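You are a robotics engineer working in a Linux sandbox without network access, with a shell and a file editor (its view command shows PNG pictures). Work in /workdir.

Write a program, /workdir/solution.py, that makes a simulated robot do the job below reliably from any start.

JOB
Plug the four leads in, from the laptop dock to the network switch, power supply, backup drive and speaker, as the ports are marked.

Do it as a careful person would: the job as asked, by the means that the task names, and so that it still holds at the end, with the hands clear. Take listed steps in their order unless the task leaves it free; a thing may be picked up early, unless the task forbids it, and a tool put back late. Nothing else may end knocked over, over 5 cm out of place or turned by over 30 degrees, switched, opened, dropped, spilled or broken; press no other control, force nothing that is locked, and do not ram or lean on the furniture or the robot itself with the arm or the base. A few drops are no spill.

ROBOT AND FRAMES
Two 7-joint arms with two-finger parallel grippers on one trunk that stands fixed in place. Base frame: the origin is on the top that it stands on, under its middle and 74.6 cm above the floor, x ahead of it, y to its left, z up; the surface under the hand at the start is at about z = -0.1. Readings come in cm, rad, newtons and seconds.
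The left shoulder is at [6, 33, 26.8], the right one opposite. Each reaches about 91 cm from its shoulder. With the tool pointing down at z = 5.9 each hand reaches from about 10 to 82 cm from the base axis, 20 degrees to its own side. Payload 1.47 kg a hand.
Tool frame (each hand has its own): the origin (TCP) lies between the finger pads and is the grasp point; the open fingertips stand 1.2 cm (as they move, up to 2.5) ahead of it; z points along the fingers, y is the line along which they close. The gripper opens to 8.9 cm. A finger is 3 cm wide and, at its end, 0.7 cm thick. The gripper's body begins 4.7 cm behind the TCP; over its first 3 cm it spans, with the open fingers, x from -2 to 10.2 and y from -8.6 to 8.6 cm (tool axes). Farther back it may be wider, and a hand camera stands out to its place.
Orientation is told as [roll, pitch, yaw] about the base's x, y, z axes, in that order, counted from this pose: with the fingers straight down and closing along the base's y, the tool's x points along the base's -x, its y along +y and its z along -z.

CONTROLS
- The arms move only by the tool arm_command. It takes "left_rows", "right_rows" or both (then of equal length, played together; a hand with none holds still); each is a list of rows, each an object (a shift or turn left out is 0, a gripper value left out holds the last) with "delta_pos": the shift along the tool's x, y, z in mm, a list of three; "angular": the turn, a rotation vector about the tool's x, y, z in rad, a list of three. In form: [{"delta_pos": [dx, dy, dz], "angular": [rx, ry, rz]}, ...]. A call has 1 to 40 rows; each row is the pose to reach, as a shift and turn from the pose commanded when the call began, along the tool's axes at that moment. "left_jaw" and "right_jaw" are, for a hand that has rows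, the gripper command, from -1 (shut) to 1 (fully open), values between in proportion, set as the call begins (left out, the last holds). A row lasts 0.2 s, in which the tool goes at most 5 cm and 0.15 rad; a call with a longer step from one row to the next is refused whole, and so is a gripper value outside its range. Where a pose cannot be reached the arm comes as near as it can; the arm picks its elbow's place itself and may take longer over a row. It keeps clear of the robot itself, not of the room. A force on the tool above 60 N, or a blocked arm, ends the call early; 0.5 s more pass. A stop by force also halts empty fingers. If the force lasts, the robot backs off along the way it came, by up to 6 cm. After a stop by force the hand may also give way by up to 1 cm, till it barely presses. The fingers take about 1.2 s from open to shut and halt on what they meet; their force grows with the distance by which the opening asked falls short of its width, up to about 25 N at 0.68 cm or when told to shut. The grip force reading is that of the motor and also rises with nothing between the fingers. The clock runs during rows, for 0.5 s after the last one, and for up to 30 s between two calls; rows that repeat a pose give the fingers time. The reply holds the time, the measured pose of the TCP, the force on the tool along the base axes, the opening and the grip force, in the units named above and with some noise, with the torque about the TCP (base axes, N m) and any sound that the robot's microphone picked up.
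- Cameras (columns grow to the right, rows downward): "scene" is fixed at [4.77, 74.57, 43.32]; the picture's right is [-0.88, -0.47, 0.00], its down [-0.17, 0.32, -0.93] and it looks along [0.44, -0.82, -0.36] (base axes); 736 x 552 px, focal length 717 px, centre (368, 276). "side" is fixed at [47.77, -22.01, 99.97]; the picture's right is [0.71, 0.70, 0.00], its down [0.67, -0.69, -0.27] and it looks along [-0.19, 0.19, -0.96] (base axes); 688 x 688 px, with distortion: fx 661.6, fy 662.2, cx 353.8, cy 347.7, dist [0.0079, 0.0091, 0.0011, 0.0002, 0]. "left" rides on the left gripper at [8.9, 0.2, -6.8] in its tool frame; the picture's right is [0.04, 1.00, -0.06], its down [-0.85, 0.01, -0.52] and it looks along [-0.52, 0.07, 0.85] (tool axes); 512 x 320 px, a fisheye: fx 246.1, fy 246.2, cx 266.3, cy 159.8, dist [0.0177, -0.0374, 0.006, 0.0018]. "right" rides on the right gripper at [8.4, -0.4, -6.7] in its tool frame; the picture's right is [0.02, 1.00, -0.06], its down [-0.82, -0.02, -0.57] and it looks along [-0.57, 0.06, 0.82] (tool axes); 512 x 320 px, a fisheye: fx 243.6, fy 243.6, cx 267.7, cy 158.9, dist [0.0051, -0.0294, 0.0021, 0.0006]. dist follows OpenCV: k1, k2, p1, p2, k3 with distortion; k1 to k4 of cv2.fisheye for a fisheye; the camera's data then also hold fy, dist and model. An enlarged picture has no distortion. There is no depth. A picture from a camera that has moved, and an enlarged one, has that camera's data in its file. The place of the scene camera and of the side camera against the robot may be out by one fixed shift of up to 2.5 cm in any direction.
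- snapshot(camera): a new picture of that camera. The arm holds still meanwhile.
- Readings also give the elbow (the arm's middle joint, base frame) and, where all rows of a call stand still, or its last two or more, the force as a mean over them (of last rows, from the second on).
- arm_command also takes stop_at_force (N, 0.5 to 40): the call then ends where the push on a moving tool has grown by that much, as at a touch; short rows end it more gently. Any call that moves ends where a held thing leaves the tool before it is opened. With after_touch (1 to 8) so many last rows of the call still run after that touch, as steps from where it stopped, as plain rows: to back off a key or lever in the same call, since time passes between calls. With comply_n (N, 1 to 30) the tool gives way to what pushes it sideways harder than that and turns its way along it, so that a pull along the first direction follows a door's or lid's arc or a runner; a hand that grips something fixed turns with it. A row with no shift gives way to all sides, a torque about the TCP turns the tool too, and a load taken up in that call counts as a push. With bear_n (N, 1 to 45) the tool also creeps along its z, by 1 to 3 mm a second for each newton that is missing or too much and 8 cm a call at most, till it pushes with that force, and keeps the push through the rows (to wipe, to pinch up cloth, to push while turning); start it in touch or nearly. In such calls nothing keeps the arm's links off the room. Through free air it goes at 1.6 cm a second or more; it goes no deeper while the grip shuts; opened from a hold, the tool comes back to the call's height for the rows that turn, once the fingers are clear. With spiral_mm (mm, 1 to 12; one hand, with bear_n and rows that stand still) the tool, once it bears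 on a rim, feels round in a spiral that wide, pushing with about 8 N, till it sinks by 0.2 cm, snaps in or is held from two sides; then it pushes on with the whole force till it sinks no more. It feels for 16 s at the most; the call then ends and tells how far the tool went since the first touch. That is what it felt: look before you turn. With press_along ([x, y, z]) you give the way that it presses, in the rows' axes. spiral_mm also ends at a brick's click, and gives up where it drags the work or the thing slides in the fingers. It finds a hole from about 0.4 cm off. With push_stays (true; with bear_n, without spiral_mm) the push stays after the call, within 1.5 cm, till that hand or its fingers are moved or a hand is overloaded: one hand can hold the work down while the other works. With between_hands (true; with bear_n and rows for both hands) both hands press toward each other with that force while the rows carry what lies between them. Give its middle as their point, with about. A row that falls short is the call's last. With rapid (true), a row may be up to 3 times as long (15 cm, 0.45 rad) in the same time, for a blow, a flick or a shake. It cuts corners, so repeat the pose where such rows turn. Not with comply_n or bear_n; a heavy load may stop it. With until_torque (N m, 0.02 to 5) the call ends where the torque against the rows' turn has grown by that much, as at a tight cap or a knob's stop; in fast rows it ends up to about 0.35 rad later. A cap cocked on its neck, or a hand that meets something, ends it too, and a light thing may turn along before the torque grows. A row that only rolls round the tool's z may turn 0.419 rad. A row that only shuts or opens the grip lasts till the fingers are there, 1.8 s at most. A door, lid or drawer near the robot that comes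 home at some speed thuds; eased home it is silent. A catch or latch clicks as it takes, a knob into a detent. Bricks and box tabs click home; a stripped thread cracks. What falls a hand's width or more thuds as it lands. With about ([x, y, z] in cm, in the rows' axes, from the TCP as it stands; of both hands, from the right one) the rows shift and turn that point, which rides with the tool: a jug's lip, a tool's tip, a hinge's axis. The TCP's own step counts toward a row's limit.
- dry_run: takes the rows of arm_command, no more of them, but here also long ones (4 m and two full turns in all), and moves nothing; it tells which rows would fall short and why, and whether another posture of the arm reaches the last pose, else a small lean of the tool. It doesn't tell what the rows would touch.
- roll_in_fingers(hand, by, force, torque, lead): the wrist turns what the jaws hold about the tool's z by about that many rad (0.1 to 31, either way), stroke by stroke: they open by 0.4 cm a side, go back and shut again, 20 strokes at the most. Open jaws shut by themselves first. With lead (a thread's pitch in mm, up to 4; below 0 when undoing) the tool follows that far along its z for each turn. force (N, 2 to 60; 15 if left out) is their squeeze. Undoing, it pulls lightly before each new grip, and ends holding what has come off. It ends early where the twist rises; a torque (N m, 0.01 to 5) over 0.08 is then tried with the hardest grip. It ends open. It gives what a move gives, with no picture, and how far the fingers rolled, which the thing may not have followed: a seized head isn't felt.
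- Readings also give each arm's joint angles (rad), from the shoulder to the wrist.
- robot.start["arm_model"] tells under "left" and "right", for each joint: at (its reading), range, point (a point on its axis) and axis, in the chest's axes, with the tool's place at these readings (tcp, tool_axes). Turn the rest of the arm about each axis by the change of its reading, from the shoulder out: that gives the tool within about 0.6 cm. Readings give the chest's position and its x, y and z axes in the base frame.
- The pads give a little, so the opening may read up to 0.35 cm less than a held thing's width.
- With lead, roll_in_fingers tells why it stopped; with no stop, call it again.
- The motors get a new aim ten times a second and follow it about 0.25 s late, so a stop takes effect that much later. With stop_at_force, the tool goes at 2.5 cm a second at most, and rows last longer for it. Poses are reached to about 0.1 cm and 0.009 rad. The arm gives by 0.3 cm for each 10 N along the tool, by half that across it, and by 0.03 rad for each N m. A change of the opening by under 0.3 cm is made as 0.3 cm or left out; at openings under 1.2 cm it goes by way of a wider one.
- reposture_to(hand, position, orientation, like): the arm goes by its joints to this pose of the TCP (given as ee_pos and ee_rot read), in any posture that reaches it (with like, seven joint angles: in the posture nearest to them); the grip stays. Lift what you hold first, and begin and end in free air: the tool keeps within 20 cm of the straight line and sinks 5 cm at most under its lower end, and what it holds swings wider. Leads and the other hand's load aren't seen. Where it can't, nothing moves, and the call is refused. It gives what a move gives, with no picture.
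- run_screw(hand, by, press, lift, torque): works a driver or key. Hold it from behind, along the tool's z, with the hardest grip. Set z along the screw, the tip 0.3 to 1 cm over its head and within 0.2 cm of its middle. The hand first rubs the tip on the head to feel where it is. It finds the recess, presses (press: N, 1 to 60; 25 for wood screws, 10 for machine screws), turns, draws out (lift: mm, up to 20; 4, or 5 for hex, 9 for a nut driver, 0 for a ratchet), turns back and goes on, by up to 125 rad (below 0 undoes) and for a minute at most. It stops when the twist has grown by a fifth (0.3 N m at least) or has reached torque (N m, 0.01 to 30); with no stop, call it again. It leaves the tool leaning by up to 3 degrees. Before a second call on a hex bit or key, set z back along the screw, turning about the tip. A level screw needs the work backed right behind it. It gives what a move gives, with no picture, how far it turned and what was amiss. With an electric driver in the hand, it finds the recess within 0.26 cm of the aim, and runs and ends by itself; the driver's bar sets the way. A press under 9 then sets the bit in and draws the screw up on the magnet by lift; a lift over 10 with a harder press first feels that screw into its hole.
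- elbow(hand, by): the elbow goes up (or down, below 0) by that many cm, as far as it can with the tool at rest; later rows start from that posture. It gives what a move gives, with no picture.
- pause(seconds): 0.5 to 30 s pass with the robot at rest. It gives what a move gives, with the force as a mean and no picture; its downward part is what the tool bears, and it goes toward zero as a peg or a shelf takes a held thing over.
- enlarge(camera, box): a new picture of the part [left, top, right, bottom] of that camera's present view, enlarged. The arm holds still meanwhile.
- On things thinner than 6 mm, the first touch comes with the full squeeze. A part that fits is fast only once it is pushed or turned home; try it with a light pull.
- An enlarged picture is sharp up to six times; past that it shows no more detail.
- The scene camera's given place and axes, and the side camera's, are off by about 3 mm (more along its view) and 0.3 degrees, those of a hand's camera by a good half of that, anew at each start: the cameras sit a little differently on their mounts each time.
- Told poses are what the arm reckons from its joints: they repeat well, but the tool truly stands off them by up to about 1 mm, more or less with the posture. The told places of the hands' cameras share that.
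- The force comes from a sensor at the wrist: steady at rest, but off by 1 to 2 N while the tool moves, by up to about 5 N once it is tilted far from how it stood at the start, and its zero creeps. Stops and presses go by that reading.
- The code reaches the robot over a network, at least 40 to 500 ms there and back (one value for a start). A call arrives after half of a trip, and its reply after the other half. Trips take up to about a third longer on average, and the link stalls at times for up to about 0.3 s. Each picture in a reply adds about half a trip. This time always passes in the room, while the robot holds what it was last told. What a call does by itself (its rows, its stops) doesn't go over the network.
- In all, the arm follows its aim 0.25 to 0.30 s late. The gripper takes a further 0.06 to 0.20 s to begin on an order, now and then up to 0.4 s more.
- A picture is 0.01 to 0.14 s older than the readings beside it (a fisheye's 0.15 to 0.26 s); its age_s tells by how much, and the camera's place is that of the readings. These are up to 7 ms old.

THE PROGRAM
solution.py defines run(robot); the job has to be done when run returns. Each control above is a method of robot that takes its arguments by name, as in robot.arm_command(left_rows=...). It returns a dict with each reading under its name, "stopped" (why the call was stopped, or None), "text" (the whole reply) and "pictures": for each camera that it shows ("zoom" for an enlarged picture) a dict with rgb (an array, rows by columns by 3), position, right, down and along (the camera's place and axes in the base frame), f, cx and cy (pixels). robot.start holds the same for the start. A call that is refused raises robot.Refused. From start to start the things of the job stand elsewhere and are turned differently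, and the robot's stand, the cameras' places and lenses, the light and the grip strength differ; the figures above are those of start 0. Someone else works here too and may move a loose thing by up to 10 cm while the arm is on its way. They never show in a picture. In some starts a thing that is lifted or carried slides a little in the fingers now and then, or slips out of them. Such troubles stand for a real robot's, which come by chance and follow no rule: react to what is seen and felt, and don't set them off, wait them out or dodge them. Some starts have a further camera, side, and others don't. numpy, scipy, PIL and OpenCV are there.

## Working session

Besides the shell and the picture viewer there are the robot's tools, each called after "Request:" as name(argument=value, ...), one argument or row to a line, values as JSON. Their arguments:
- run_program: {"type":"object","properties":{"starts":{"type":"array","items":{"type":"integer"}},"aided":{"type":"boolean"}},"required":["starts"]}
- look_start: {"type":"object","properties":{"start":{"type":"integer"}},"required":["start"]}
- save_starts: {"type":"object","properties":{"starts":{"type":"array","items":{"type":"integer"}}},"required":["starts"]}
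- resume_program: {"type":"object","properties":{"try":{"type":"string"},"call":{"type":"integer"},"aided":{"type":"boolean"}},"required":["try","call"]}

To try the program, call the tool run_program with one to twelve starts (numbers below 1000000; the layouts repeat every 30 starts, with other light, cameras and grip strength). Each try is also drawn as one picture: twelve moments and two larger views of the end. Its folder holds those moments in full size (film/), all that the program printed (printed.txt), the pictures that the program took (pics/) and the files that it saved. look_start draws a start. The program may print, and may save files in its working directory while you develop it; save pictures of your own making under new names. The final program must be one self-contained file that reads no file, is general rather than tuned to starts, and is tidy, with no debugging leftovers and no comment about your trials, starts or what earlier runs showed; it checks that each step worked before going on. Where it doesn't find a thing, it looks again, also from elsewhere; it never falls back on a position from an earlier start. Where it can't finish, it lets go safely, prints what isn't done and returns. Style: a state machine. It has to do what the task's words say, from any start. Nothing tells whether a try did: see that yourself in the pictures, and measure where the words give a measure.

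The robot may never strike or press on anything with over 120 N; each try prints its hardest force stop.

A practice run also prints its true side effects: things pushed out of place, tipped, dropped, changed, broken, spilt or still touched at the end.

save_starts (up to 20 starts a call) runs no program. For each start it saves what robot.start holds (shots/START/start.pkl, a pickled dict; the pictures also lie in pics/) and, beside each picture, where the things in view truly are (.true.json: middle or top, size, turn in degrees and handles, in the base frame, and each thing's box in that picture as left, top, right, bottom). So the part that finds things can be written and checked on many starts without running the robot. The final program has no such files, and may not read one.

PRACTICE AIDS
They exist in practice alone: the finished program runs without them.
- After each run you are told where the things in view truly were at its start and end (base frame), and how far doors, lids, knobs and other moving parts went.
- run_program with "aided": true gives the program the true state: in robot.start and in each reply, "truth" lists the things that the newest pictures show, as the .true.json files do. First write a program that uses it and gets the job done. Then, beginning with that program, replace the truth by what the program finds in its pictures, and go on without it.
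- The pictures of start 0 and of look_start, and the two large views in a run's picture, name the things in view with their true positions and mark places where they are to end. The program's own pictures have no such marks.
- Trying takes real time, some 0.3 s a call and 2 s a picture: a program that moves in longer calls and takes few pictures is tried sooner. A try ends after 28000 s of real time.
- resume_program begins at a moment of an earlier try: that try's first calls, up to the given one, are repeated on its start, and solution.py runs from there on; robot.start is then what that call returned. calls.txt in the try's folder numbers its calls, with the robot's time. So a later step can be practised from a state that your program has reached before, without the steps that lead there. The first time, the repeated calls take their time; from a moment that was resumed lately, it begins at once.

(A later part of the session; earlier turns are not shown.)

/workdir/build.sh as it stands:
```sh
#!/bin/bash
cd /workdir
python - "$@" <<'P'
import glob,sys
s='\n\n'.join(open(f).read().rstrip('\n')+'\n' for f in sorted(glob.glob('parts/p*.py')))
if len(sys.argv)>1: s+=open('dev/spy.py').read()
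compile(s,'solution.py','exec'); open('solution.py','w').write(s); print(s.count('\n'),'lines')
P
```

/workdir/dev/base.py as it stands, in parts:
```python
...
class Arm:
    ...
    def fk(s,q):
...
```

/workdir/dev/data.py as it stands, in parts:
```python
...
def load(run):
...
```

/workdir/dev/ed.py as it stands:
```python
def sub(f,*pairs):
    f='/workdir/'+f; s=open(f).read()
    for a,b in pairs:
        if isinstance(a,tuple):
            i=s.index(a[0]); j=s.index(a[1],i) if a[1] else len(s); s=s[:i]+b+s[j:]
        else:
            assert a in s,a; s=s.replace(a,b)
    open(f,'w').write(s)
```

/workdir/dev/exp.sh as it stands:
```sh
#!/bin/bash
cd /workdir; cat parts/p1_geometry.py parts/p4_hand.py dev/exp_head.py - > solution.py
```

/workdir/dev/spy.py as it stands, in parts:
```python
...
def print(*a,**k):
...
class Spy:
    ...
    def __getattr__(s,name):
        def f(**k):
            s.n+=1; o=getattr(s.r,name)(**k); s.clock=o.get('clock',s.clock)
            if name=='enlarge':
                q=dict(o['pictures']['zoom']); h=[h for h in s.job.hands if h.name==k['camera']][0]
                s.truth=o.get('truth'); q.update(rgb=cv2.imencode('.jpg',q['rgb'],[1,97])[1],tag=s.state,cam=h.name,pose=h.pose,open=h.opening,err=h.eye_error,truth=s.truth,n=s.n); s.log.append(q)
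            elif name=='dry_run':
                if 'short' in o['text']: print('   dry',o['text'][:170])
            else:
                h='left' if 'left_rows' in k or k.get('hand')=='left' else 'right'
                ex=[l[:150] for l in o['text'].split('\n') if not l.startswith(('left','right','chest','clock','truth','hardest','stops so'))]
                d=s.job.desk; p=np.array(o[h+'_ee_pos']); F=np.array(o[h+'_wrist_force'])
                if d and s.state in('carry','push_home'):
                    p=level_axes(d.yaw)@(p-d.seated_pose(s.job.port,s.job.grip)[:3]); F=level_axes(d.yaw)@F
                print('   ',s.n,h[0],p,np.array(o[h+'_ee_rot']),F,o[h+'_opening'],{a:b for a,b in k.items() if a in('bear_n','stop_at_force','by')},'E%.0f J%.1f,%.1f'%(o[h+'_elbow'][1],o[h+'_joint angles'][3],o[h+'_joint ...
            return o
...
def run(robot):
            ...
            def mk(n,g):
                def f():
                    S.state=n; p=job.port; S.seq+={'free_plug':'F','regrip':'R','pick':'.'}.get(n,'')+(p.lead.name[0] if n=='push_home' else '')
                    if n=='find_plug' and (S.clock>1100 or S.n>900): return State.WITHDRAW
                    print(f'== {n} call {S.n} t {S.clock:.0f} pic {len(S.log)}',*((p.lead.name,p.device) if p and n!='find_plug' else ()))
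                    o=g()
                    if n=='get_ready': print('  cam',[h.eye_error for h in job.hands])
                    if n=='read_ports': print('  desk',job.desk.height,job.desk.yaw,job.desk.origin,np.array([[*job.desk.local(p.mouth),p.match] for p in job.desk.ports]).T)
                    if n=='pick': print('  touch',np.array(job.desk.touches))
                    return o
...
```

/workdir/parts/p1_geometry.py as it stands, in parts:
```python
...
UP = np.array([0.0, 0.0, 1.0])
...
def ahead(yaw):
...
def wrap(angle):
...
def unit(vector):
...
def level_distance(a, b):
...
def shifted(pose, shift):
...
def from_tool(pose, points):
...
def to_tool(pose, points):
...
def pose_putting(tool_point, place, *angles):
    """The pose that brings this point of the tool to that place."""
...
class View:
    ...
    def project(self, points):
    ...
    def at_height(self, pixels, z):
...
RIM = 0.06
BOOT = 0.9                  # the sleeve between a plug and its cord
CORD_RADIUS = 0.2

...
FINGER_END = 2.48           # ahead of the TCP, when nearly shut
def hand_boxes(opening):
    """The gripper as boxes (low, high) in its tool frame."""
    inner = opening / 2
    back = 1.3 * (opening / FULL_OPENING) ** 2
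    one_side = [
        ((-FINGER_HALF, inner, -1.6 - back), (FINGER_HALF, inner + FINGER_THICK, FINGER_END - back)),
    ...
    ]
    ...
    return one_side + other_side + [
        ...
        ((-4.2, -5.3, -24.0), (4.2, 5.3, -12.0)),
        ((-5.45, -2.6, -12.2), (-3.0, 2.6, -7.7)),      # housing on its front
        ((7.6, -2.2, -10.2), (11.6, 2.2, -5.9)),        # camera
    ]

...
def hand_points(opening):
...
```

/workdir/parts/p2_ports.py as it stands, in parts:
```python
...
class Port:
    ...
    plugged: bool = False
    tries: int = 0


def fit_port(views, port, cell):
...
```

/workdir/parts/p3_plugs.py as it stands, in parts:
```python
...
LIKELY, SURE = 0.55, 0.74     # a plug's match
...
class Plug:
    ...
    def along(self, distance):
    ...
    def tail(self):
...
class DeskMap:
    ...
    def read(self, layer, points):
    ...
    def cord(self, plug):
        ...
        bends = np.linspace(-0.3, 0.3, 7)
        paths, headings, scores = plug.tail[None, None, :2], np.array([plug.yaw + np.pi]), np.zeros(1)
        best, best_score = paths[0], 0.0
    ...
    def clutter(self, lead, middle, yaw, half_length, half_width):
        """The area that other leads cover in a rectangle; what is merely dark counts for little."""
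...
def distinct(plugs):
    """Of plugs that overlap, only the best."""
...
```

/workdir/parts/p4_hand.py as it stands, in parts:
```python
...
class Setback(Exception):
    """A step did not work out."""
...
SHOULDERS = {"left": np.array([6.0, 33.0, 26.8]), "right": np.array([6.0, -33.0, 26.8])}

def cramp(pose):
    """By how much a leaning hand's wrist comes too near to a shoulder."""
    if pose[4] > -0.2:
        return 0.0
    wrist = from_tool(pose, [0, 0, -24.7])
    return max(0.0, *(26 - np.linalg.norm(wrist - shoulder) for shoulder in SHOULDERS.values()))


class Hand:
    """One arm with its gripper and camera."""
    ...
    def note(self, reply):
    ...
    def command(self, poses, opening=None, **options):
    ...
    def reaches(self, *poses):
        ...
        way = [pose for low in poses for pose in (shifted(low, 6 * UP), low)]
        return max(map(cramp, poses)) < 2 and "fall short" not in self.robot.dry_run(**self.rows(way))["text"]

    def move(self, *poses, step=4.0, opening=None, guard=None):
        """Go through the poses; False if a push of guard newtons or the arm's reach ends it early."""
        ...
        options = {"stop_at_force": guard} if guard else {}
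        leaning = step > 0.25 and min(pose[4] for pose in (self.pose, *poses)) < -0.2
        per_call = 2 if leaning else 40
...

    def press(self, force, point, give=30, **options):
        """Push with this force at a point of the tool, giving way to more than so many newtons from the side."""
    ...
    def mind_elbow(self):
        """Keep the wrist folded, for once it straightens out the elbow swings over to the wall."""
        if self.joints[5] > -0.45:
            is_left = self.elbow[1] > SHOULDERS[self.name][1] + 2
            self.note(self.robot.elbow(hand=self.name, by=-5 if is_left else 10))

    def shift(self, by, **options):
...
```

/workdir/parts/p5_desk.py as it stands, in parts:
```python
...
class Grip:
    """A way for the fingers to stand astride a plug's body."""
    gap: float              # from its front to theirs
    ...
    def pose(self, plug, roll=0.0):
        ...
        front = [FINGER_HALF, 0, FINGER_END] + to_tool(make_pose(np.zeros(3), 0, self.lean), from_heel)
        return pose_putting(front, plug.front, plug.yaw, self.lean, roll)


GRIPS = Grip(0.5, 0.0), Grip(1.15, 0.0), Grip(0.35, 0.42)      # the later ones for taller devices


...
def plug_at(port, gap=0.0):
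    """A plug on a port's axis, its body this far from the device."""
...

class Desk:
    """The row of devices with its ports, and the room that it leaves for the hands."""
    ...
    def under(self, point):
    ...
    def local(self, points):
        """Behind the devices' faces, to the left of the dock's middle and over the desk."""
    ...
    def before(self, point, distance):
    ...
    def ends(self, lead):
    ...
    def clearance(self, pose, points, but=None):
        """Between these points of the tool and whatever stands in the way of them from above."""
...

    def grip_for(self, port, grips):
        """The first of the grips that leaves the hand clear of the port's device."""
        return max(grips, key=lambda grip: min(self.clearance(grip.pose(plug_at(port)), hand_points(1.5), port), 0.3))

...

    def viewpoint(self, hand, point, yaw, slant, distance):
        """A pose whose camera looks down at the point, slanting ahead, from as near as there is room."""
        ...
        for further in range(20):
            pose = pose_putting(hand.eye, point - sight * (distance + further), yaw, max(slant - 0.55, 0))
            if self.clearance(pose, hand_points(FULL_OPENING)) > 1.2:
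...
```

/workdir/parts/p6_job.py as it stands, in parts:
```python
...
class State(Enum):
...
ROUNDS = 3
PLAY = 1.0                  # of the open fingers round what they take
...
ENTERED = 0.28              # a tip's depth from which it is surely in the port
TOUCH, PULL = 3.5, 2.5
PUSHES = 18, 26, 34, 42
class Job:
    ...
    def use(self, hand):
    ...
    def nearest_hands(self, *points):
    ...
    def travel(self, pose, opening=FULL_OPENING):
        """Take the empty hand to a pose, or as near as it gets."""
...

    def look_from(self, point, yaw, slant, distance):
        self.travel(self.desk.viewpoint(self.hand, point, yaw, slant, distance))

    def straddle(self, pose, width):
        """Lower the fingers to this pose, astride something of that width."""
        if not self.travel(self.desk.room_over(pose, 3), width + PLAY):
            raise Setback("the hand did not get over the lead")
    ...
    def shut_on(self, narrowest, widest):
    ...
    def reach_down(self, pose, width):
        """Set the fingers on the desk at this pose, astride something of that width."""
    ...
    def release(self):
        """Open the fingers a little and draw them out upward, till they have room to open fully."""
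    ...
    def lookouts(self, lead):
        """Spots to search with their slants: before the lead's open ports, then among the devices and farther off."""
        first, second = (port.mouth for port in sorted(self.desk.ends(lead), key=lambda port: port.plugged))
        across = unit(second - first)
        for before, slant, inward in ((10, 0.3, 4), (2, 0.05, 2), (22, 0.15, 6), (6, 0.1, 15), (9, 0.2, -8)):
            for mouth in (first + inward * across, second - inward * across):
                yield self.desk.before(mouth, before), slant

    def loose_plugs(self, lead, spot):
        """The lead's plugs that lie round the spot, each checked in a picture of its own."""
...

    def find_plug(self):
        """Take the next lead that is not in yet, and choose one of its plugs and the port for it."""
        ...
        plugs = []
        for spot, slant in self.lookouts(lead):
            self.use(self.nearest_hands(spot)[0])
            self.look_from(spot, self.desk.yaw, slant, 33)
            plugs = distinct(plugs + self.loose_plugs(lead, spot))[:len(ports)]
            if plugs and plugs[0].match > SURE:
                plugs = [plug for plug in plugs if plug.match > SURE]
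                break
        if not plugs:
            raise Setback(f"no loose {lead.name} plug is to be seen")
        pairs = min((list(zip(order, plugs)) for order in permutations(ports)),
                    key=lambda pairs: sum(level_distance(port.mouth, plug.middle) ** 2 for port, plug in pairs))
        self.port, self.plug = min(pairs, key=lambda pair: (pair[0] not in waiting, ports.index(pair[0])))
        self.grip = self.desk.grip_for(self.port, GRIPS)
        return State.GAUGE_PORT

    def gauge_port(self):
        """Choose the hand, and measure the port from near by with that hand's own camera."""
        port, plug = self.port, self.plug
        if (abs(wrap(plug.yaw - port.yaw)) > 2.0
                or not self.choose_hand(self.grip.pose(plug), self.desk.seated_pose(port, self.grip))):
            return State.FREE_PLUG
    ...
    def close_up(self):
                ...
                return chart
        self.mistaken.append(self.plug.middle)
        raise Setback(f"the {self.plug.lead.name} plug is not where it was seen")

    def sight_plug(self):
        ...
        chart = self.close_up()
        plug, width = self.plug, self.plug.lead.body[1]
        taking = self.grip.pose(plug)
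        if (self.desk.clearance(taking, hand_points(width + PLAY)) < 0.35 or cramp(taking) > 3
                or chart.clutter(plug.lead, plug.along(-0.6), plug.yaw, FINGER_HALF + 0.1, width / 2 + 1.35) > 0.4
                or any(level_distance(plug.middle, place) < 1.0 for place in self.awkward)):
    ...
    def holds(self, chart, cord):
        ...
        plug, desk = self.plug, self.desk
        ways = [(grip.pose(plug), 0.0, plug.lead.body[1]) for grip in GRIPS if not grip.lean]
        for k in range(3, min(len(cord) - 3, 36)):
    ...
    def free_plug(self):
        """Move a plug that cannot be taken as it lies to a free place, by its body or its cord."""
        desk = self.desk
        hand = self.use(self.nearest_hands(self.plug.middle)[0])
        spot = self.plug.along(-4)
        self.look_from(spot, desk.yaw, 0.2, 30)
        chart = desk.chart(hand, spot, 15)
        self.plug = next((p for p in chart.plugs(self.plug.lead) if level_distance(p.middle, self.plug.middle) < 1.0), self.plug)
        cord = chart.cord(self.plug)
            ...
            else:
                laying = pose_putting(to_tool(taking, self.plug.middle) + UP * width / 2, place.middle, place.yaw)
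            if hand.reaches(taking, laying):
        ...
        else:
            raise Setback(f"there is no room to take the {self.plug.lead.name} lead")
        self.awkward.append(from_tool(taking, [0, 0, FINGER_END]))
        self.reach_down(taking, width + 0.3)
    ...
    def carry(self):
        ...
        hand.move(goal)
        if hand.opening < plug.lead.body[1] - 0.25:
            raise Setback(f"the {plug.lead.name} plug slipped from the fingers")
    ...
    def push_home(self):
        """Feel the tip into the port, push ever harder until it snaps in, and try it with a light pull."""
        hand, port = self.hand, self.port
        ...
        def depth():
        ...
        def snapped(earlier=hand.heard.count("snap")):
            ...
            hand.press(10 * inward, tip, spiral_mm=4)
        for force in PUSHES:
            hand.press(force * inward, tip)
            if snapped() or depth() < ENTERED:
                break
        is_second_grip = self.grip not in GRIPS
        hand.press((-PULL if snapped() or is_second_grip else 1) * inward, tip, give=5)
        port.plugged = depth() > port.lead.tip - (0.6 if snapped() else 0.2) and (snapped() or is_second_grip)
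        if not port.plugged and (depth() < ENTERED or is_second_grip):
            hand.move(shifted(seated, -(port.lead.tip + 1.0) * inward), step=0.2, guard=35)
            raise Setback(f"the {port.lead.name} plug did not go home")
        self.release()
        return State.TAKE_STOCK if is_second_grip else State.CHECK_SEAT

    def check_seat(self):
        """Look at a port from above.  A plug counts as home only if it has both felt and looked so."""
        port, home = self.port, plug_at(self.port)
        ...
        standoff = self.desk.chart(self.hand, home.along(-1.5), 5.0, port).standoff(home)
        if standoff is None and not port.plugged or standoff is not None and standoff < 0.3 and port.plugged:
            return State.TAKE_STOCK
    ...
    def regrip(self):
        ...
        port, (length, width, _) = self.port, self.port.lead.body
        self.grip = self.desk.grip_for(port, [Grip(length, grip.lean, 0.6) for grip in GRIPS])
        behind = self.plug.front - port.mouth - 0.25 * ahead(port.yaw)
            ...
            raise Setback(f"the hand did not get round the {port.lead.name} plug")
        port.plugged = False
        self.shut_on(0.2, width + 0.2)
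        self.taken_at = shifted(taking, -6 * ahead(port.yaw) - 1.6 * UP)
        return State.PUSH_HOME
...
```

```bash
cd /workdir && python - <<'E'
import sys; sys.path.insert(0,'dev')
from ed import sub
sub('parts/p1_geometry.py',('((-5.45, -2.6','((-5.35, -2.6'),
("BOOT = 0.9                  # the sleeve between a plug and its cord\n","BOOT, BOOT_WIDTH = 0.9, 0.6   # the sleeve between a plug and its cord\n"))
sub('parts/p2_ports.py',("    tries: int = 0\n","    tries: int = 0\n    push: float = np.inf    # at which its plug snapped in\n"))
sub('parts/p3_plugs.py',
("        paths, headings, scores = plug.tail[None, None, :2],","        start = self.view.at_height(self.view.project(plug.tail), self.level)\n        paths, headings, scores = start[None, None, :2],"))
sub('parts/p4_hand.py',
(("def cramp(pose):","class Hand:"),'''def cramp(pose):
    """By how much the wrist comes nearer to a shoulder than is comfortable."""
    wrist = from_tool(pose, [0, 0, -24.7])
    return max(0.0, *(23 - level_distance(wrist, shoulder) for shoulder in SHOULDERS.values()))


'''),
("max(map(cramp, poses)) < 2 and ",""),
(("        leaning = step > 0.25","    def press("),'''        for first in range(1, len(path), 40):
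            part = path[first:first + 40]
            reply = self.command(part, opening, **options)
            if reply["stopped"] or np.linalg.norm((part[-1] - self.pose) * [1, 1, 1, 10, 10, 10]) > 0.9:
                return False
        self.mind_elbow()
        return True

'''),
("""        if self.joints[5] > -0.45:
            is_left = self.elbow[1] > SHOULDERS[self.name][1] + 2
            self.note(self.robot.elbow(hand=self.name, by=-5 if is_left else 10))
""","""        shoulder = SHOULDERS[self.name]
        to_left = np.cross(unit(self.pose[:3] - shoulder), self.elbow - shoulder)[2]
        if self.joints[5] > -0.5 and to_left > 1.5:
            self.note(self.robot.elbow(hand=self.name, by=-3))
"""))
sub('parts/p5_desk.py',
("Grip(0.35, 0.42)  ","Grip(3.1, 0.1)  "),
("""        return pose_putting(front, plug.front, plug.yaw, self.lean, roll)
""","""        return pose_putting(front, plug.front, plug.yaw, self.lean, roll)

    def width(self, lead):
        return lead.body[1] if self.gap < lead.body[0] else BOOT_WIDTH
"""),
("astride a plug's body.","astride a plug's body or boot."),
("def viewpoint(self, hand, point, yaw, slant, distance):","def viewpoint(self, hand, point, yaw, slant, distance, lean):"),
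("yaw, max(slant - 0.55, 0))","yaw, lean)"))
sub('parts/p6_job.py',
("""    def look_from(self, point, yaw, slant, distance):
        self.travel(self.desk.viewpoint(self.hand, point, yaw, slant, distance))
""",'''    def look_from(self, point, yaw, slant, distance):
        """Bring the camera over a point; where that is out of reach, it looks from farther back."""
        hand, lean = self.hand, max(slant - 0.55, 0)
        poses = [self.desk.viewpoint(hand, point, yaw, slant + back, distance, lean + back) for back in (0, 0.15, 0.3)]
        self.travel(next((pose for pose in poses if stretch(hand, pose) < 0), poses[-1]))
'''),
("""        for before, slant, inward in ((10, 0.3, 4), (2, 0.05, 2), (22, 0.15, 6), (6, 0.1, 15), (9, 0.2, -8)):
            for mouth in (first + inward * across, second - inward * across):
                yield self.desk.before(mouth, before), slant
""","""        for before, inward, slant, distance in ((10, 4, 0.3, 33), (2, 2, 0.1, 33), (22, 6, 0.15, 33),
                                                (-10, 0, 0.3, 24), (6, 15, 0.1, 33), (9, -8, 0.2, 33)):
            for mouth in (first + inward * across, second - inward * across):
                yield self.desk.before(mouth, before), slant, distance
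"""),
("Spots to search with their slants: before the lead's open ports, then among the devices and farther off.","Spots to search, and how to look: before the lead's ports, then among the devices and farther off."),
("""        for spot, slant in self.lookouts(lead):
            self.use(self.nearest_hands(spot)[0])
            self.look_from(spot, self.desk.yaw, slant, 33)
            plugs = distinct(plugs + self.loose_plugs(lead, spot))[:len(ports)]
""","""        for lookout in self.lookouts(lead):
            plugs = distinct(plugs + self.loose_plugs(lead, self.survey(*lookout)))[:len(ports)]
"""),
("""        if not plugs:
            raise Setback(f"no loose {lead.name} plug is to be seen")
""","""        plugs = plugs or [self.cord_end(lead)]
"""),
(("    def loose_plugs(self","    def find_plug"),'''    def survey(self, spot, slant=0.2, distance=30):
        self.use(self.nearest_hands(spot)[0])
        self.look_from(spot, self.desk.yaw, slant, distance)
        return self.desk.chart(self.hand, spot, 15)

    def loose_plugs(self, lead, chart):
        """The lead's plugs that lie in the chart, each checked in a picture of its own."""
        desk, found = self.desk, []
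        for guess in chart.plugs(lead)[:4]:
            is_mains = desk.local(guess.middle)[0] > 6 and lead.is_black
            if not is_mains:
                found += desk.chart(self.hand, guess.along(-0.8), 5.5).plugs(lead)
        for plug in found:
            plug.match -= 0.1 * sum(level_distance(plug.middle, place) < 1.5 for place in self.mistaken)
        return [plug for plug in found if plug.match > LIKELY]

    def cord_end(self, lead):
        """Where a hidden plug must be: follow the cord from the other plug until it goes out of sight."""
        start = next((plug_at(port) for port in self.desk.ends(lead) if port.plugged), None)
        end = None
        for _ in range(5 if start else 0):
            cord = self.survey(self.desk.under(start.along(-8))).cord(start)
            if len(cord) < 14:
                break
            start, end = plug_ending(lead, cord[-10], cord[-6]), plug_ending(lead, cord[-1], cord[-5])
        if end is None:
            raise Setback(f"no loose {lead.name} plug is to be seen")
        return end

'''),
("""        if (abs(wrap(plug.yaw - port.yaw)) > 2.0
""","""        if (not plug.match or self.room_for_fingers() < 0 or abs(wrap(plug.yaw - port.yaw)) > 2.0
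"""),
("""    def gauge_port(self):""","""    def room_for_fingers(self):
        return self.desk.clearance(self.grip.pose(self.plug), hand_points(self.plug.lead.body[1] + PLAY))

    def gauge_port(self):"""),
("""        taking = self.grip.pose(plug)
        if (self.desk.clearance(taking, hand_points(width + PLAY)) < 0.35 or cramp(taking) > 3
                or chart.clutter(plug.lead, plug.along(-0.6), plug.yaw""","""        tips = from_tool(self.grip.pose(plug), [0, 0, FINGER_END])
        if (self.room_for_fingers() < 0.35
                or chart.clutter(plug.lead, tips, plug.yaw"""),
("for grip in GRIPS if not grip.lean]","for grip in (*GRIPS[:2], Grip(0.3, 0.12)) if plug.match]"),
("""        desk = self.desk
        hand = self.use(self.nearest_hands(self.plug.middle)[0])
        spot = self.plug.along(-4)
        self.look_from(spot, desk.yaw, 0.2, 30)
        chart = desk.chart(hand, spot, 15)
""","""        desk, chart = self.desk, self.survey(self.plug.along(-4))
"""),
("""        else:
            raise Setback(f"there is no room""","""        else:
            self.mistaken.append(self.plug.middle)
            raise Setback(f"there is no room"""),
("""        plug, width = self.plug, self.plug.lead.body[1]
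        self.awkward.append(plug.middle)
        self.reach_down(self.grip.pose(plug), width)
""","""        plug, width = self.plug, self.grip.width(self.plug.lead)
        self.awkward.append(plug.middle)
        self.reach_down(self.grip.pose(plug), max(width, 1.0))
"""),
("if hand.opening < plug.lead.body[1] - 0.25:","if hand.opening < self.grip.width(plug.lead) - 0.25:"),
(", push ever harder until it snaps in, and try it with a light pull.",", and push ever harder until it snaps in."),
(("        for force in PUSHES:","    def check_seat"),'''        for force in PUSHES:
            hand.press(force * inward, tip)
            if snapped():
                port.plugged, port.push = True, force
            if snapped() or depth() < ENTERED or port.plugged and force > port.push:
                break
        hand.shift(0.6 * inward, step=0.06, guard=TOUCH)        # the last bit; after its stop the arm eases off
        is_second_grip = self.grip not in GRIPS
        if not port.plugged and (depth() < ENTERED or is_second_grip):
            hand.move(shifted(seated, -(port.lead.tip + 1.0) * inward), step=0.2, guard=35)
            raise Setback(f"the {port.lead.name} plug did not go home")
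        self.release()
        return State.TAKE_STOCK if is_second_grip else State.CHECK_SEAT

'''),
("standoff < 0.3 and","standoff < 0.22 and"),
("self.desk.grip_for(port, [Grip(length, grip.lean, 0.6) for grip in GRIPS])","Grip(length, 0.13, 0.6)"),
("self.desk.grip_for(self.port, GRIPS)","self.desk.grip_for(self.port)"),
("""        port.plugged = False
        self.shut_on(0.2, width + 0.2)
""","""        was_plugged, port.plugged = port.plugged, False
        self.shut_on(0.2, width + 0.2)
        port.plugged = was_plugged
"""),
("TOUCH, PULL = 3.5, 2.5","TOUCH = 3.5"))
sub('parts/p5_desk.py',("def grip_for(self, port, grips):","def grip_for(self, port):"),("The first of the grips that","The first grip that"),("max(grips, key","max(GRIPS, key"),
("class Desk:",'''def plug_ending(lead, end, earlier):
    """A supposed plug at the end of a cord that comes from an earlier point."""
    x, y, _ = end - earlier
    yaw = np.arctan2(y, x)
    return Plug(lead, end + ahead(yaw) * (lead.body[0] / 2 + BOOT) + UP * lead.body[2] / 2, yaw, 0.0)


class Desk:'''))
sub('parts/p4_hand.py',("class Hand:",'''def stretch(hand, pose):
    """By how much the wrist is farther out than it can hold the tool upright."""
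    wrist = from_tool(pose, [0, 0, -24.7]) - SHOULDERS[hand.name]
    return np.hypot(max(level_distance(wrist, UP) - 32, 0), wrist[2]) - 27.5


class Hand:'''))
sub('dev/spy.py',("                    if n=='read_ports': print(","                    if n=='read_ports' and ONLY:\n                        for k,q in enumerate(job.desk.ports): q.tries=0 if k in ONLY else 99\n                        job.round=ROUNDS\n                    if n=='read_ports': print("),
("{a:b for a,b in k.items() if a in('bear_n','stop_at_force','by')}","*[a[0].replace('s','g')+str(b) for a,b in k.items() if a in('bear_n','stop_at_force','by','spiral_mm')]"),
("S.clock>1100 or S.n>900","S.clock>LIMIT or S.n>900"))
sub('build.sh',("s+=open('dev/spy.py').read()","s+=open('dev/spy.py').read()+'\\nONLY=None; LIMIT=1000\\n'+'\\n'.join(sys.argv[2:])"))
E
python - <<'E'
import sys; sys.path.insert(0,'/workdir/dev')
from base import *
s=pickle.load(open('/workdir/shots/0/start.pkl','rb')); A=Arm(s,'right')
# in-plane reach with J6 at its limit, tool vertical or leaning
for lean in (0,.15):
  o=[]
  for j2 in np.arange(0,1.5,.15):
    best=None
    for j4 in np.arange(0,2.5,.005):
        t,R,P,_=A.fk(np.array([0,j2,0,j4,np.pi,-1.62,0])); e=abs(R[0,2]-np.sin(lean))+(R[2,2]>0)
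        if best is None or e<best[0]: best=(e,t,P[5]-P[0])
    w=best[2]; o.append(f'({w[0]:.0f},{w[2]:.0f}) {np.hypot(max(w[0]-32,0),w[2]):.1f}'+('!' if best[0]>.02 else ''))
  print(lean,*o)
E
```

```text
0 (39,39) 39.4 (43,38) 39.4 (47,36) 39.1 (51,34) 38.7 (55,31) 38.2 (58,27) 37.5 (60,24) 36.6 (62,20) 35.6 (63,15) 34.5 (64,11) 33.3
0.15 (37,44) 44.0 (42,43) 43.7 (46,41) 43.1 (49,39) 42.3 (53,36) 41.3 (56,32) 40.1 (58,29) 38.7 (60,24) 37.2 (61,20) 35.5 (62,16) 33.6
```

```bash
cd /workdir && python - <<'E'
import sys; sys.path.insert(0,'dev')
from ed import sub
sub('parts/p4_hand.py',("- 32, 0), wrist[2]) - 27.5","- 33, 0), wrist[2] - 5) - 26"))
sub('parts/p6_job.py',("pose_putting(to_tool(taking, self.plug.middle) + UP * width / 2, place.middle, place.yaw)","pose_putting(to_tool(taking, desk.under(self.plug.middle)), place.middle, place.yaw, -taking[4])"))
E
./build.sh dev
```

```text
1393 lines
```

Request:
run_program(
  starts=[60,77,82,62,88,72,89,67],
  aided=true,
)

```text
start 60: the program ran to its end; ended at 572 s after 279 calls; force stops 0; side effects: none; picture: runs/021_start60/film.png
truly, at the start (base frame, cm): network lead middle [21.2, 10.4, 0.1]; network plug middle [36.8, -0.7, 0.5], turned -98.0 degrees; network plug middle [30.3, 26.1, 0.5], turned -93.0 degrees; power lead middle [31.8, 7.2, 0.1]; power plug middle [36.8, 5.3, 0.5], turned -31.0 degrees; power plug middle [39.8, 14.4, 0.5], turned -66.0 degrees; drive lead middle [39.8, -15.8, 0.1]; drive plug middle [48.6, -11.9, 0.4], turned -107.0 degrees; drive plug middle [44.2, -17.7, 0.4], turned -44.0 degrees; sound lead middle [34.0, -28.4, 0.1]; sound plug middle [32.0, -7.1, 0.5], turned -36.0 degrees; sound plug middle [49.1, -29.3, 0.5], turned -17.0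 degrees
truly, at the end (base frame, cm): network lead middle [32.3, 13.9, 0.8]; network plug middle [46.9, 3.2, 2.8], turned -77.0 degrees; network plug middle [39.8, 33.7, 2.9], turned -77.0 degrees; power lead middle [36.9, 12.3, 1.6]; power plug middle [45.6, 7.4, 2.8], turned -77.0 degrees; power plug middle [42.8, 19.5, 2.9], turned -77.0 degrees; drive lead middle [43.0, -13.3, 1.9]; drive plug middle [48.6, -5.4, 2.9], turned -77.0 degrees; drive plug middle [51.4, -17.5, 2.9], turned -77.0 degrees; sound lead middle [39.5, -19.0, 0.8]; sound plug middle [47.9, -1.1, 2.8], turned -77.0 degrees; sound plug middle [55.0, -31.6, 2.8], turned -77.0 degrees
.n.n.p.pF.d.d.sF.s
END t 572 cpu 36; WANT 46.8,3.2 39.7,33.7 45.5,7.5 42.7,19.5 48.5,-5.5 51.3,-17.6 47.8,-1.2 54.9,-31.6 z2.9 x1

start 77: the program ran to its end; ended at 776 s after 433 calls; force stops 1, the hardest at 70 N; side effects: none; picture: runs/021_start77/film.png
truly, at the start (base frame, cm): network lead middle [19.2, 14.3, 0.2]; network plug middle [29.9, -1.4, 0.6], turned -115.0 degrees; network plug middle [34.9, 27.1, 0.6], turned -95.0 degrees; power lead middle [31.0, 17.4, 0.2]; power plug middle [28.8, 7.4, 0.5], turned -159.0 degrees; power plug middle [39.1, 14.4, 0.5], turned -129.0 degrees; drive lead middle [27.4, -15.3, 0.2]; drive plug middle [37.6, -8.4, 0.4], turned -72.0 degrees; drive plug middle [30.9, -21.9, 0.4], turned -99.0 degrees; sound lead middle [18.8, -30.4, 0.2]; sound plug middle [17.4, -7.6, 0.5], turned -16.0 degrees; sound plug middle [33.4, -40.1, 0.5], turned -65.0 degrees
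truly, at the end (base frame, cm): network lead middle [28.3, 10.6, 0.9]; network plug middle [39.6, -5.5, 2.9], turned -95.0 degrees; network plug middle [42.0, 25.7, 2.9], turned -95.0 degrees; power lead middle [33.2, 6.3, 1.4]; power plug middle [39.7, -1.1, 2.9], turned -95.0 degrees; power plug middle [40.6, 11.2, 2.8], turned -94.0 degrees; drive lead middle [31.0, -20.4, 2.1]; drive plug middle [38.6, -14.3, 2.9], turned -94.0 degrees; drive plug middle [37.7, -26.6, 3.0], turned -94.0 degrees; sound lead middle [26.8, -25.3, 0.9]; sound plug middle [39.3, -9.9, 2.9], turned -94.0 degrees; sound plug middle [36.9, -41.1, 2.9], turned -94.0 degrees
.n.nRn.pRp.pF.d.dF.sRsF.s.sRp
push_home: the sound plug did not go home; END t 776 cpu 48; WANT 39.4,-5.4 41.8,25.7 39.5,-1.0 40.4,11.3 38.5,-14.2 37.6,-26.5 39.2,-9.9 36.8,-41.1 z3.0 x1

start 82: the program ran to its end; ended at 1020 s after 590 calls; force stops 0; side effects: none; picture: runs/021_start82/film.png
truly, at the start (base frame, cm): network lead middle [45.2, 6.7, 2.5]; network plug middle [60.4, -3.9, 0.5], turned -62.0 degrees; network plug middle [46.6, 24.4, 0.5], turned -65.0 degrees; power lead middle [36.7, 11.0, 0.4]; power plug middle [46.4, 4.0, 0.4], turned -121.0 degrees; power plug middle [40.7, 13.4, 0.5], turned -123.0 degrees; drive lead middle [31.8, -10.6, 0.1]; drive plug middle [39.7, -12.3, 0.3], turned -155.0 degrees; drive plug middle [32.3, -21.2, 0.3], turned -150.0 degrees; sound lead middle [31.1, -13.4, 0.1]; sound plug middle [43.0, -1.3, 0.4], turned -148.0 degrees; sound plug middle [41.5, -27.1, 0.4], turned -68.0 degrees
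truly, at the end (base frame, cm): network lead middle [45.7, 15.8, 2.4]; network plug middle [60.4, 5.8, 0.5], turned -54.0 degrees; network plug middle [47.5, 32.8, 2.8], turned -88.0 degrees; power lead middle [40.7, 12.8, 1.9]; power plug middle [47.4, 18.4, 2.8], turned 91.0 degrees; power plug middle [47.6, 6.0, 2.8], turned 90.0 degrees; drive lead middle [40.4, -13.5, 1.8]; drive plug middle [47.7, -7.2, 2.8], turned -89.0 degrees; drive plug middle [47.9, -19.6, 2.8], turned -89.0 degrees; sound lead middle [31.6, -15.8, 0.4]; sound plug middle [48.0, -2.8, 2.9], turned -89.0 degrees; sound plug middle [41.5, -27.1, 0.4], turned -69.0 degrees
F.nFFFFFFF.F.p.FF.p.d.d.s
free_plug: the fingers came down on something x3; free_plug: the network lead caught on the way x2; pick: the fingers came down on something x2; Not done: the network lead is not plugged into the laptop dock.; Not done: the sound lead is not plugged into the speaker.; END t 1020 cpu 94; WANT 47.6,1.8 47.4,32.9 47.5,6.0 47.3,18.3 47.6,-7.3 47.8,-19.7 47.9,-2.8 48.3,-34.2 z2.9 x1

start 62: the program ran to its end; ended at 1042 s after 680 calls; force stops 2, the hardest at 76 N; side effects: none; picture: runs/021_start62/film.png
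truly, at the start (base frame, cm): network lead middle [30.0, 16.3, 0.0]; network plug middle [42.0, 0.2, 0.4], turned -92.0 degrees; network plug middle [43.2, 31.5, 0.4], turned -92.0 degrees; power lead middle [26.1, 10.4, 0.3]; power plug middle [33.2, 6.4, 0.3], turned -109.0 degrees; power plug middle [34.4, 13.4, 0.3], turned -70.0 degrees; drive lead middle [36.0, -15.0, 0.0]; drive plug middle [41.2, -14.4, 0.2], turned -139.0 degrees; drive plug middle [43.5, -21.1, 0.2], turned -93.0 degrees; sound lead middle [32.8, -15.1, 0.0]; sound plug middle [45.1, 3.8, 0.3], turned -91.0 degrees; sound plug middle [43.1, -29.9, 0.3], turned -50.0 degrees
truly, at the end (base frame, cm): network lead middle [34.4, 15.3, 0.7]; network plug middle [46.4, -0.1, 2.7], turned -91.0 degrees; network plug middle [47.1, 31.2, 2.7], turned -91.0 degrees; power lead middle [39.1, 10.1, 1.3]; power plug middle [46.1, 4.2, 2.8], turned -88.0 degrees; power plug middle [46.5, 16.7, 2.7], turned -91.0 degrees; drive lead middle [38.6, -14.5, 1.8]; drive plug middle [45.9, -8.9, 2.7], turned -92.0 degrees; drive plug middle [45.6, -21.3, 2.8], turned -92.0 degrees; sound lead middle [34.4, -16.0, 0.4]; sound plug middle [45.0, 3.9, 0.3], turned -89.0 degrees; sound plug middle [45.5, -35.8, 2.7], turned -92.0 degrees
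.n.n.p.p.dF.d.s.sRs.sFFFF
push_home: the sound plug did not go home; sight_plug: the sound plug is not where it was seen x2; free_plug: the fingers shut to 1.22 cm; free_plug: the sound lead caught on the way x2; free_plug: the fingers came down on something; Not done: the sound lead is not plugged into the laptop dock.; END t 1042 cpu 83; WANT 46.2,-0.1 47.0,31.1 46.1,4.2 46.4,16.6 45.7,-8.9 45.5,-21.3 46.2,-4.5 45.4,-35.8 z2.8 x1

start 88: the program ran to its end; ended at 842 s after 424 calls; force stops 1, the hardest at 112 N; side effects: none; picture: runs/021_start88/film.png
truly, at the start (base frame, cm): network lead middle [26.1, 18.6, 0.3]; network plug middle [25.9, -2.2, 0.7], turned -137.0 degrees; network plug middle [45.9, 26.1, 0.5], turned -86.0 degrees; power lead middle [35.7, 17.7, 0.1]; power plug middle [37.0, 7.5, 0.5], turned -127.0 degrees; power plug middle [45.9, 19.3, 0.5], turned -123.0 degrees; drive lead middle [25.0, -12.8, 0.1]; drive plug middle [33.1, -7.3, 0.4], turned -101.0 degrees; drive plug middle [31.5, -17.2, 0.4], turned -71.0 degrees; sound lead middle [19.5, -13.4, 0.2]; sound plug middle [28.1, 4.5, 0.5], turned -89.0 degrees; sound plug middle [35.7, -25.1, 0.5], turned -84.0 degrees
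truly, at the end (base frame, cm): network lead middle [35.9, 16.4, 0.7]; network plug middle [45.0, -0.6, 2.9], turned -97.0 degrees; network plug middle [50.0, 30.4, 2.9], turned -99.0 degrees; power lead middle [39.2, 11.5, 1.6]; power plug middle [45.4, 3.8, 2.8], turned -98.0 degrees; power plug middle [47.4, 16.1, 2.9], turned -99.0 degrees; drive lead middle [35.0, -14.3, 1.8]; drive plug middle [43.3, -9.1, 2.9], turned -100.0 degrees; drive plug middle [41.3, -21.4, 2.9], turned -99.0 degrees; sound lead middle [29.4, -18.3, 0.8]; sound plug middle [44.3, -4.9, 2.9], turned -100.0 degrees; sound plug middle [39.3, -35.7, 2.8], turned -101.0 degrees
.nRn.n.p.pRp.d.dFF.sRs.sRs.sRs.s
push_home: the sound plug did not go home x2; END t 842 cpu 42; WANT 44.8,-0.5 49.8,30.4 45.3,3.9 47.2,16.1 43.2,-9.1 41.3,-21.3 44.2,-4.8 39.3,-35.7 z3.0 x1

start 72: the program ran to its end; ended at 961 s after 497 calls; force stops 1, the hardest at 84 N; side effects: none; picture: runs/021_start72/film.png
truly, at the start (base frame, cm): network lead middle [20.8, 40.9, 0.0]; network plug middle [24.3, 23.5, 0.5], turned -63.0 degrees; network plug middle [37.8, 55.6, 0.5], turned -98.0 degrees; power lead middle [25.0, 34.3, 0.1]; power plug middle [31.0, 27.6, 0.4], turned -86.0 degrees; power plug middle [33.4, 38.6, 0.4], turned -119.0 degrees; drive lead middle [34.3, 5.9, 0.0]; drive plug middle [43.3, 8.8, 0.3], turned -104.0 degrees; drive plug middle [40.2, -1.0, 0.3], turned -110.0 degrees; sound lead middle [31.4, 4.0, 0.0]; sound plug middle [42.5, 27.5, 0.4], turned -48.0 degrees; sound plug middle [38.4, -12.4, 0.4], turned -45.0 degrees
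truly, at the end (base frame, cm): network lead middle [30.7, 38.3, 0.8]; network plug middle [44.2, 22.1, 2.8], turned -83.0 degrees; network plug middle [40.4, 53.2, 2.8], turned -84.0 degrees; power lead middle [35.7, 31.3, 0.9]; power plug middle [43.3, 26.4, 2.7], turned -82.0 degrees; power plug middle [41.9, 38.7, 2.7], turned -84.0 degrees; drive lead middle [38.3, 6.1, 1.8]; drive plug middle [44.9, 13.3, 2.8], turned -83.0 degrees; drive plug middle [46.4, 1.0, 2.8], turned -84.0 degrees; sound lead middle [34.1, 1.5, 0.8]; sound plug middle [44.7, 17.7, 2.8], turned -84.0 degrees; sound plug middle [48.4, -13.4, 2.8], turned -83.0 degrees
.n.nRn..F.pRp.pRp.d.d.F.sFF.sRp
pick: the fingers came down on something x3; free_plug: the fingers came down on something; END t 960 cpu 65; WANT 43.9,22.0 40.2,53.1 43.1,26.4 41.7,38.7 44.6,13.3 46.1,0.9 44.5,17.7 48.3,-13.4 z2.9 x1

start 89: the program ran to its end; ended at 736 s after 402 calls; force stops 2, the hardest at 91 N; side effects: none; picture: runs/021_start89/film.png
truly, at the start (base frame, cm): network lead middle [20.5, 19.1, -0.2]; network plug middle [31.7, -0.5, 0.1], turned -119.0 degrees; network plug middle [34.1, 33.0, 0.1], turned -92.0 degrees; power lead middle [35.0, 24.1, -0.3]; power plug middle [39.2, 15.3, 0.1], turned -114.0 degrees; power plug middle [44.3, 26.6, 0.1], turned -114.0 degrees; drive lead middle [26.3, 3.7, -0.3]; drive plug middle [35.2, 7.5, 0.0], turned -106.0 degrees; drive plug middle [31.7, -4.4, 0.0], turned -106.0 degrees; sound lead middle [22.8, -7.3, -0.2]; sound plug middle [41.7, 5.4, 0.1], turned -115.0 degrees; sound plug middle [28.7, -23.1, 0.1], turned -115.0 degrees
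truly, at the end (base frame, cm): network lead middle [34.8, 21.2, 0.5]; network plug middle [43.3, 3.3, 2.5], turned -104.0 degrees; network plug middle [50.7, 33.8, 2.5], turned -104.0 degrees; power lead middle [38.3, 15.5, 1.5]; power plug middle [44.1, 7.7, 2.5], turned -104.0 degrees; power plug middle [47.0, 19.7, 2.5], turned -104.0 degrees; drive lead middle [32.2, -9.5, 1.0]; drive plug middle [40.9, -5.1, 2.5], turned -103.0 degrees; drive plug middle [38.0, -17.1, 2.5], turned -104.0 degrees; sound lead middle [27.1, -17.2, 0.5]; sound plug middle [42.3, -0.9, 2.5], turned -104.0 degrees; sound plug middle [34.9, -31.3, 2.4], turned -104.0 degrees
.n.n.p.pFFFF.d.d.sRsF.s
END t 736 cpu 56; WANT 43.2,3.5 50.6,33.9 44.0,7.8 46.9,19.8 40.6,-5.0 37.8,-17.1 42.1,-0.8 34.7,-31.3 z2.6 x1

start 67: the program ran to its end; ended at 606 s after 316 calls; force stops 1, the hardest at 109 N; side effects: none; picture: runs/021_start67/film.png
truly, at the start (base frame, cm): network lead middle [27.7, 29.0, -0.5]; network plug middle [39.6, 10.9, -0.1], turned -125.0 degrees; network plug middle [40.6, 44.7, -0.2], turned -91.0 degrees; power lead middle [32.3, 16.7, -0.5]; power plug middle [40.2, 14.7, -0.2], turned -69.0 degrees; power plug middle [36.3, 25.7, -0.2], turned -59.0 degrees; drive lead middle [34.3, -11.3, -0.6]; drive plug middle [41.8, -7.9, -0.3], turned -100.0 degrees; drive plug middle [41.1, -19.0, -0.3], turned -112.0 degrees; sound lead middle [31.5, -8.8, -0.6]; sound plug middle [44.5, 0.2, -0.2], turned -165.0 degrees; sound plug middle [38.8, -27.6, -0.2], turned -98.0 degrees
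truly, at the end (base frame, cm): network lead middle [32.3, 25.0, 0.2]; network plug middle [46.3, 10.9, 2.2], turned -84.0 degrees; network plug middle [42.7, 42.1, 2.2], turned -83.0 degrees; power lead middle [38.3, 20.2, 1.4]; power plug middle [45.5, 15.3, 2.2], turned -84.0 degrees; power plug middle [44.1, 27.6, 2.2], turned -83.0 degrees; drive lead middle [40.5, -4.5, 1.0]; drive plug middle [47.0, 2.2, 2.2], turned -83.0 degrees; drive plug middle [48.5, -10.2, 2.2], turned -83.0 degrees; sound lead middle [36.1, -10.8, 0.2]; sound plug middle [46.9, 6.6, 2.2], turned -84.0 degrees; sound plug middle [50.5, -24.5, 2.1], turned -84.0 degrees
.n.n.p.p.d.dF.s.sRs.s
push_home: the sound plug did not go home; END t 606 cpu 36; WANT 46.2,10.8 42.6,42.0 45.4,15.2 44.1,27.5 47.0,2.2 48.4,-10.1 46.8,6.5 50.5,-24.5 z2.3 x1
```

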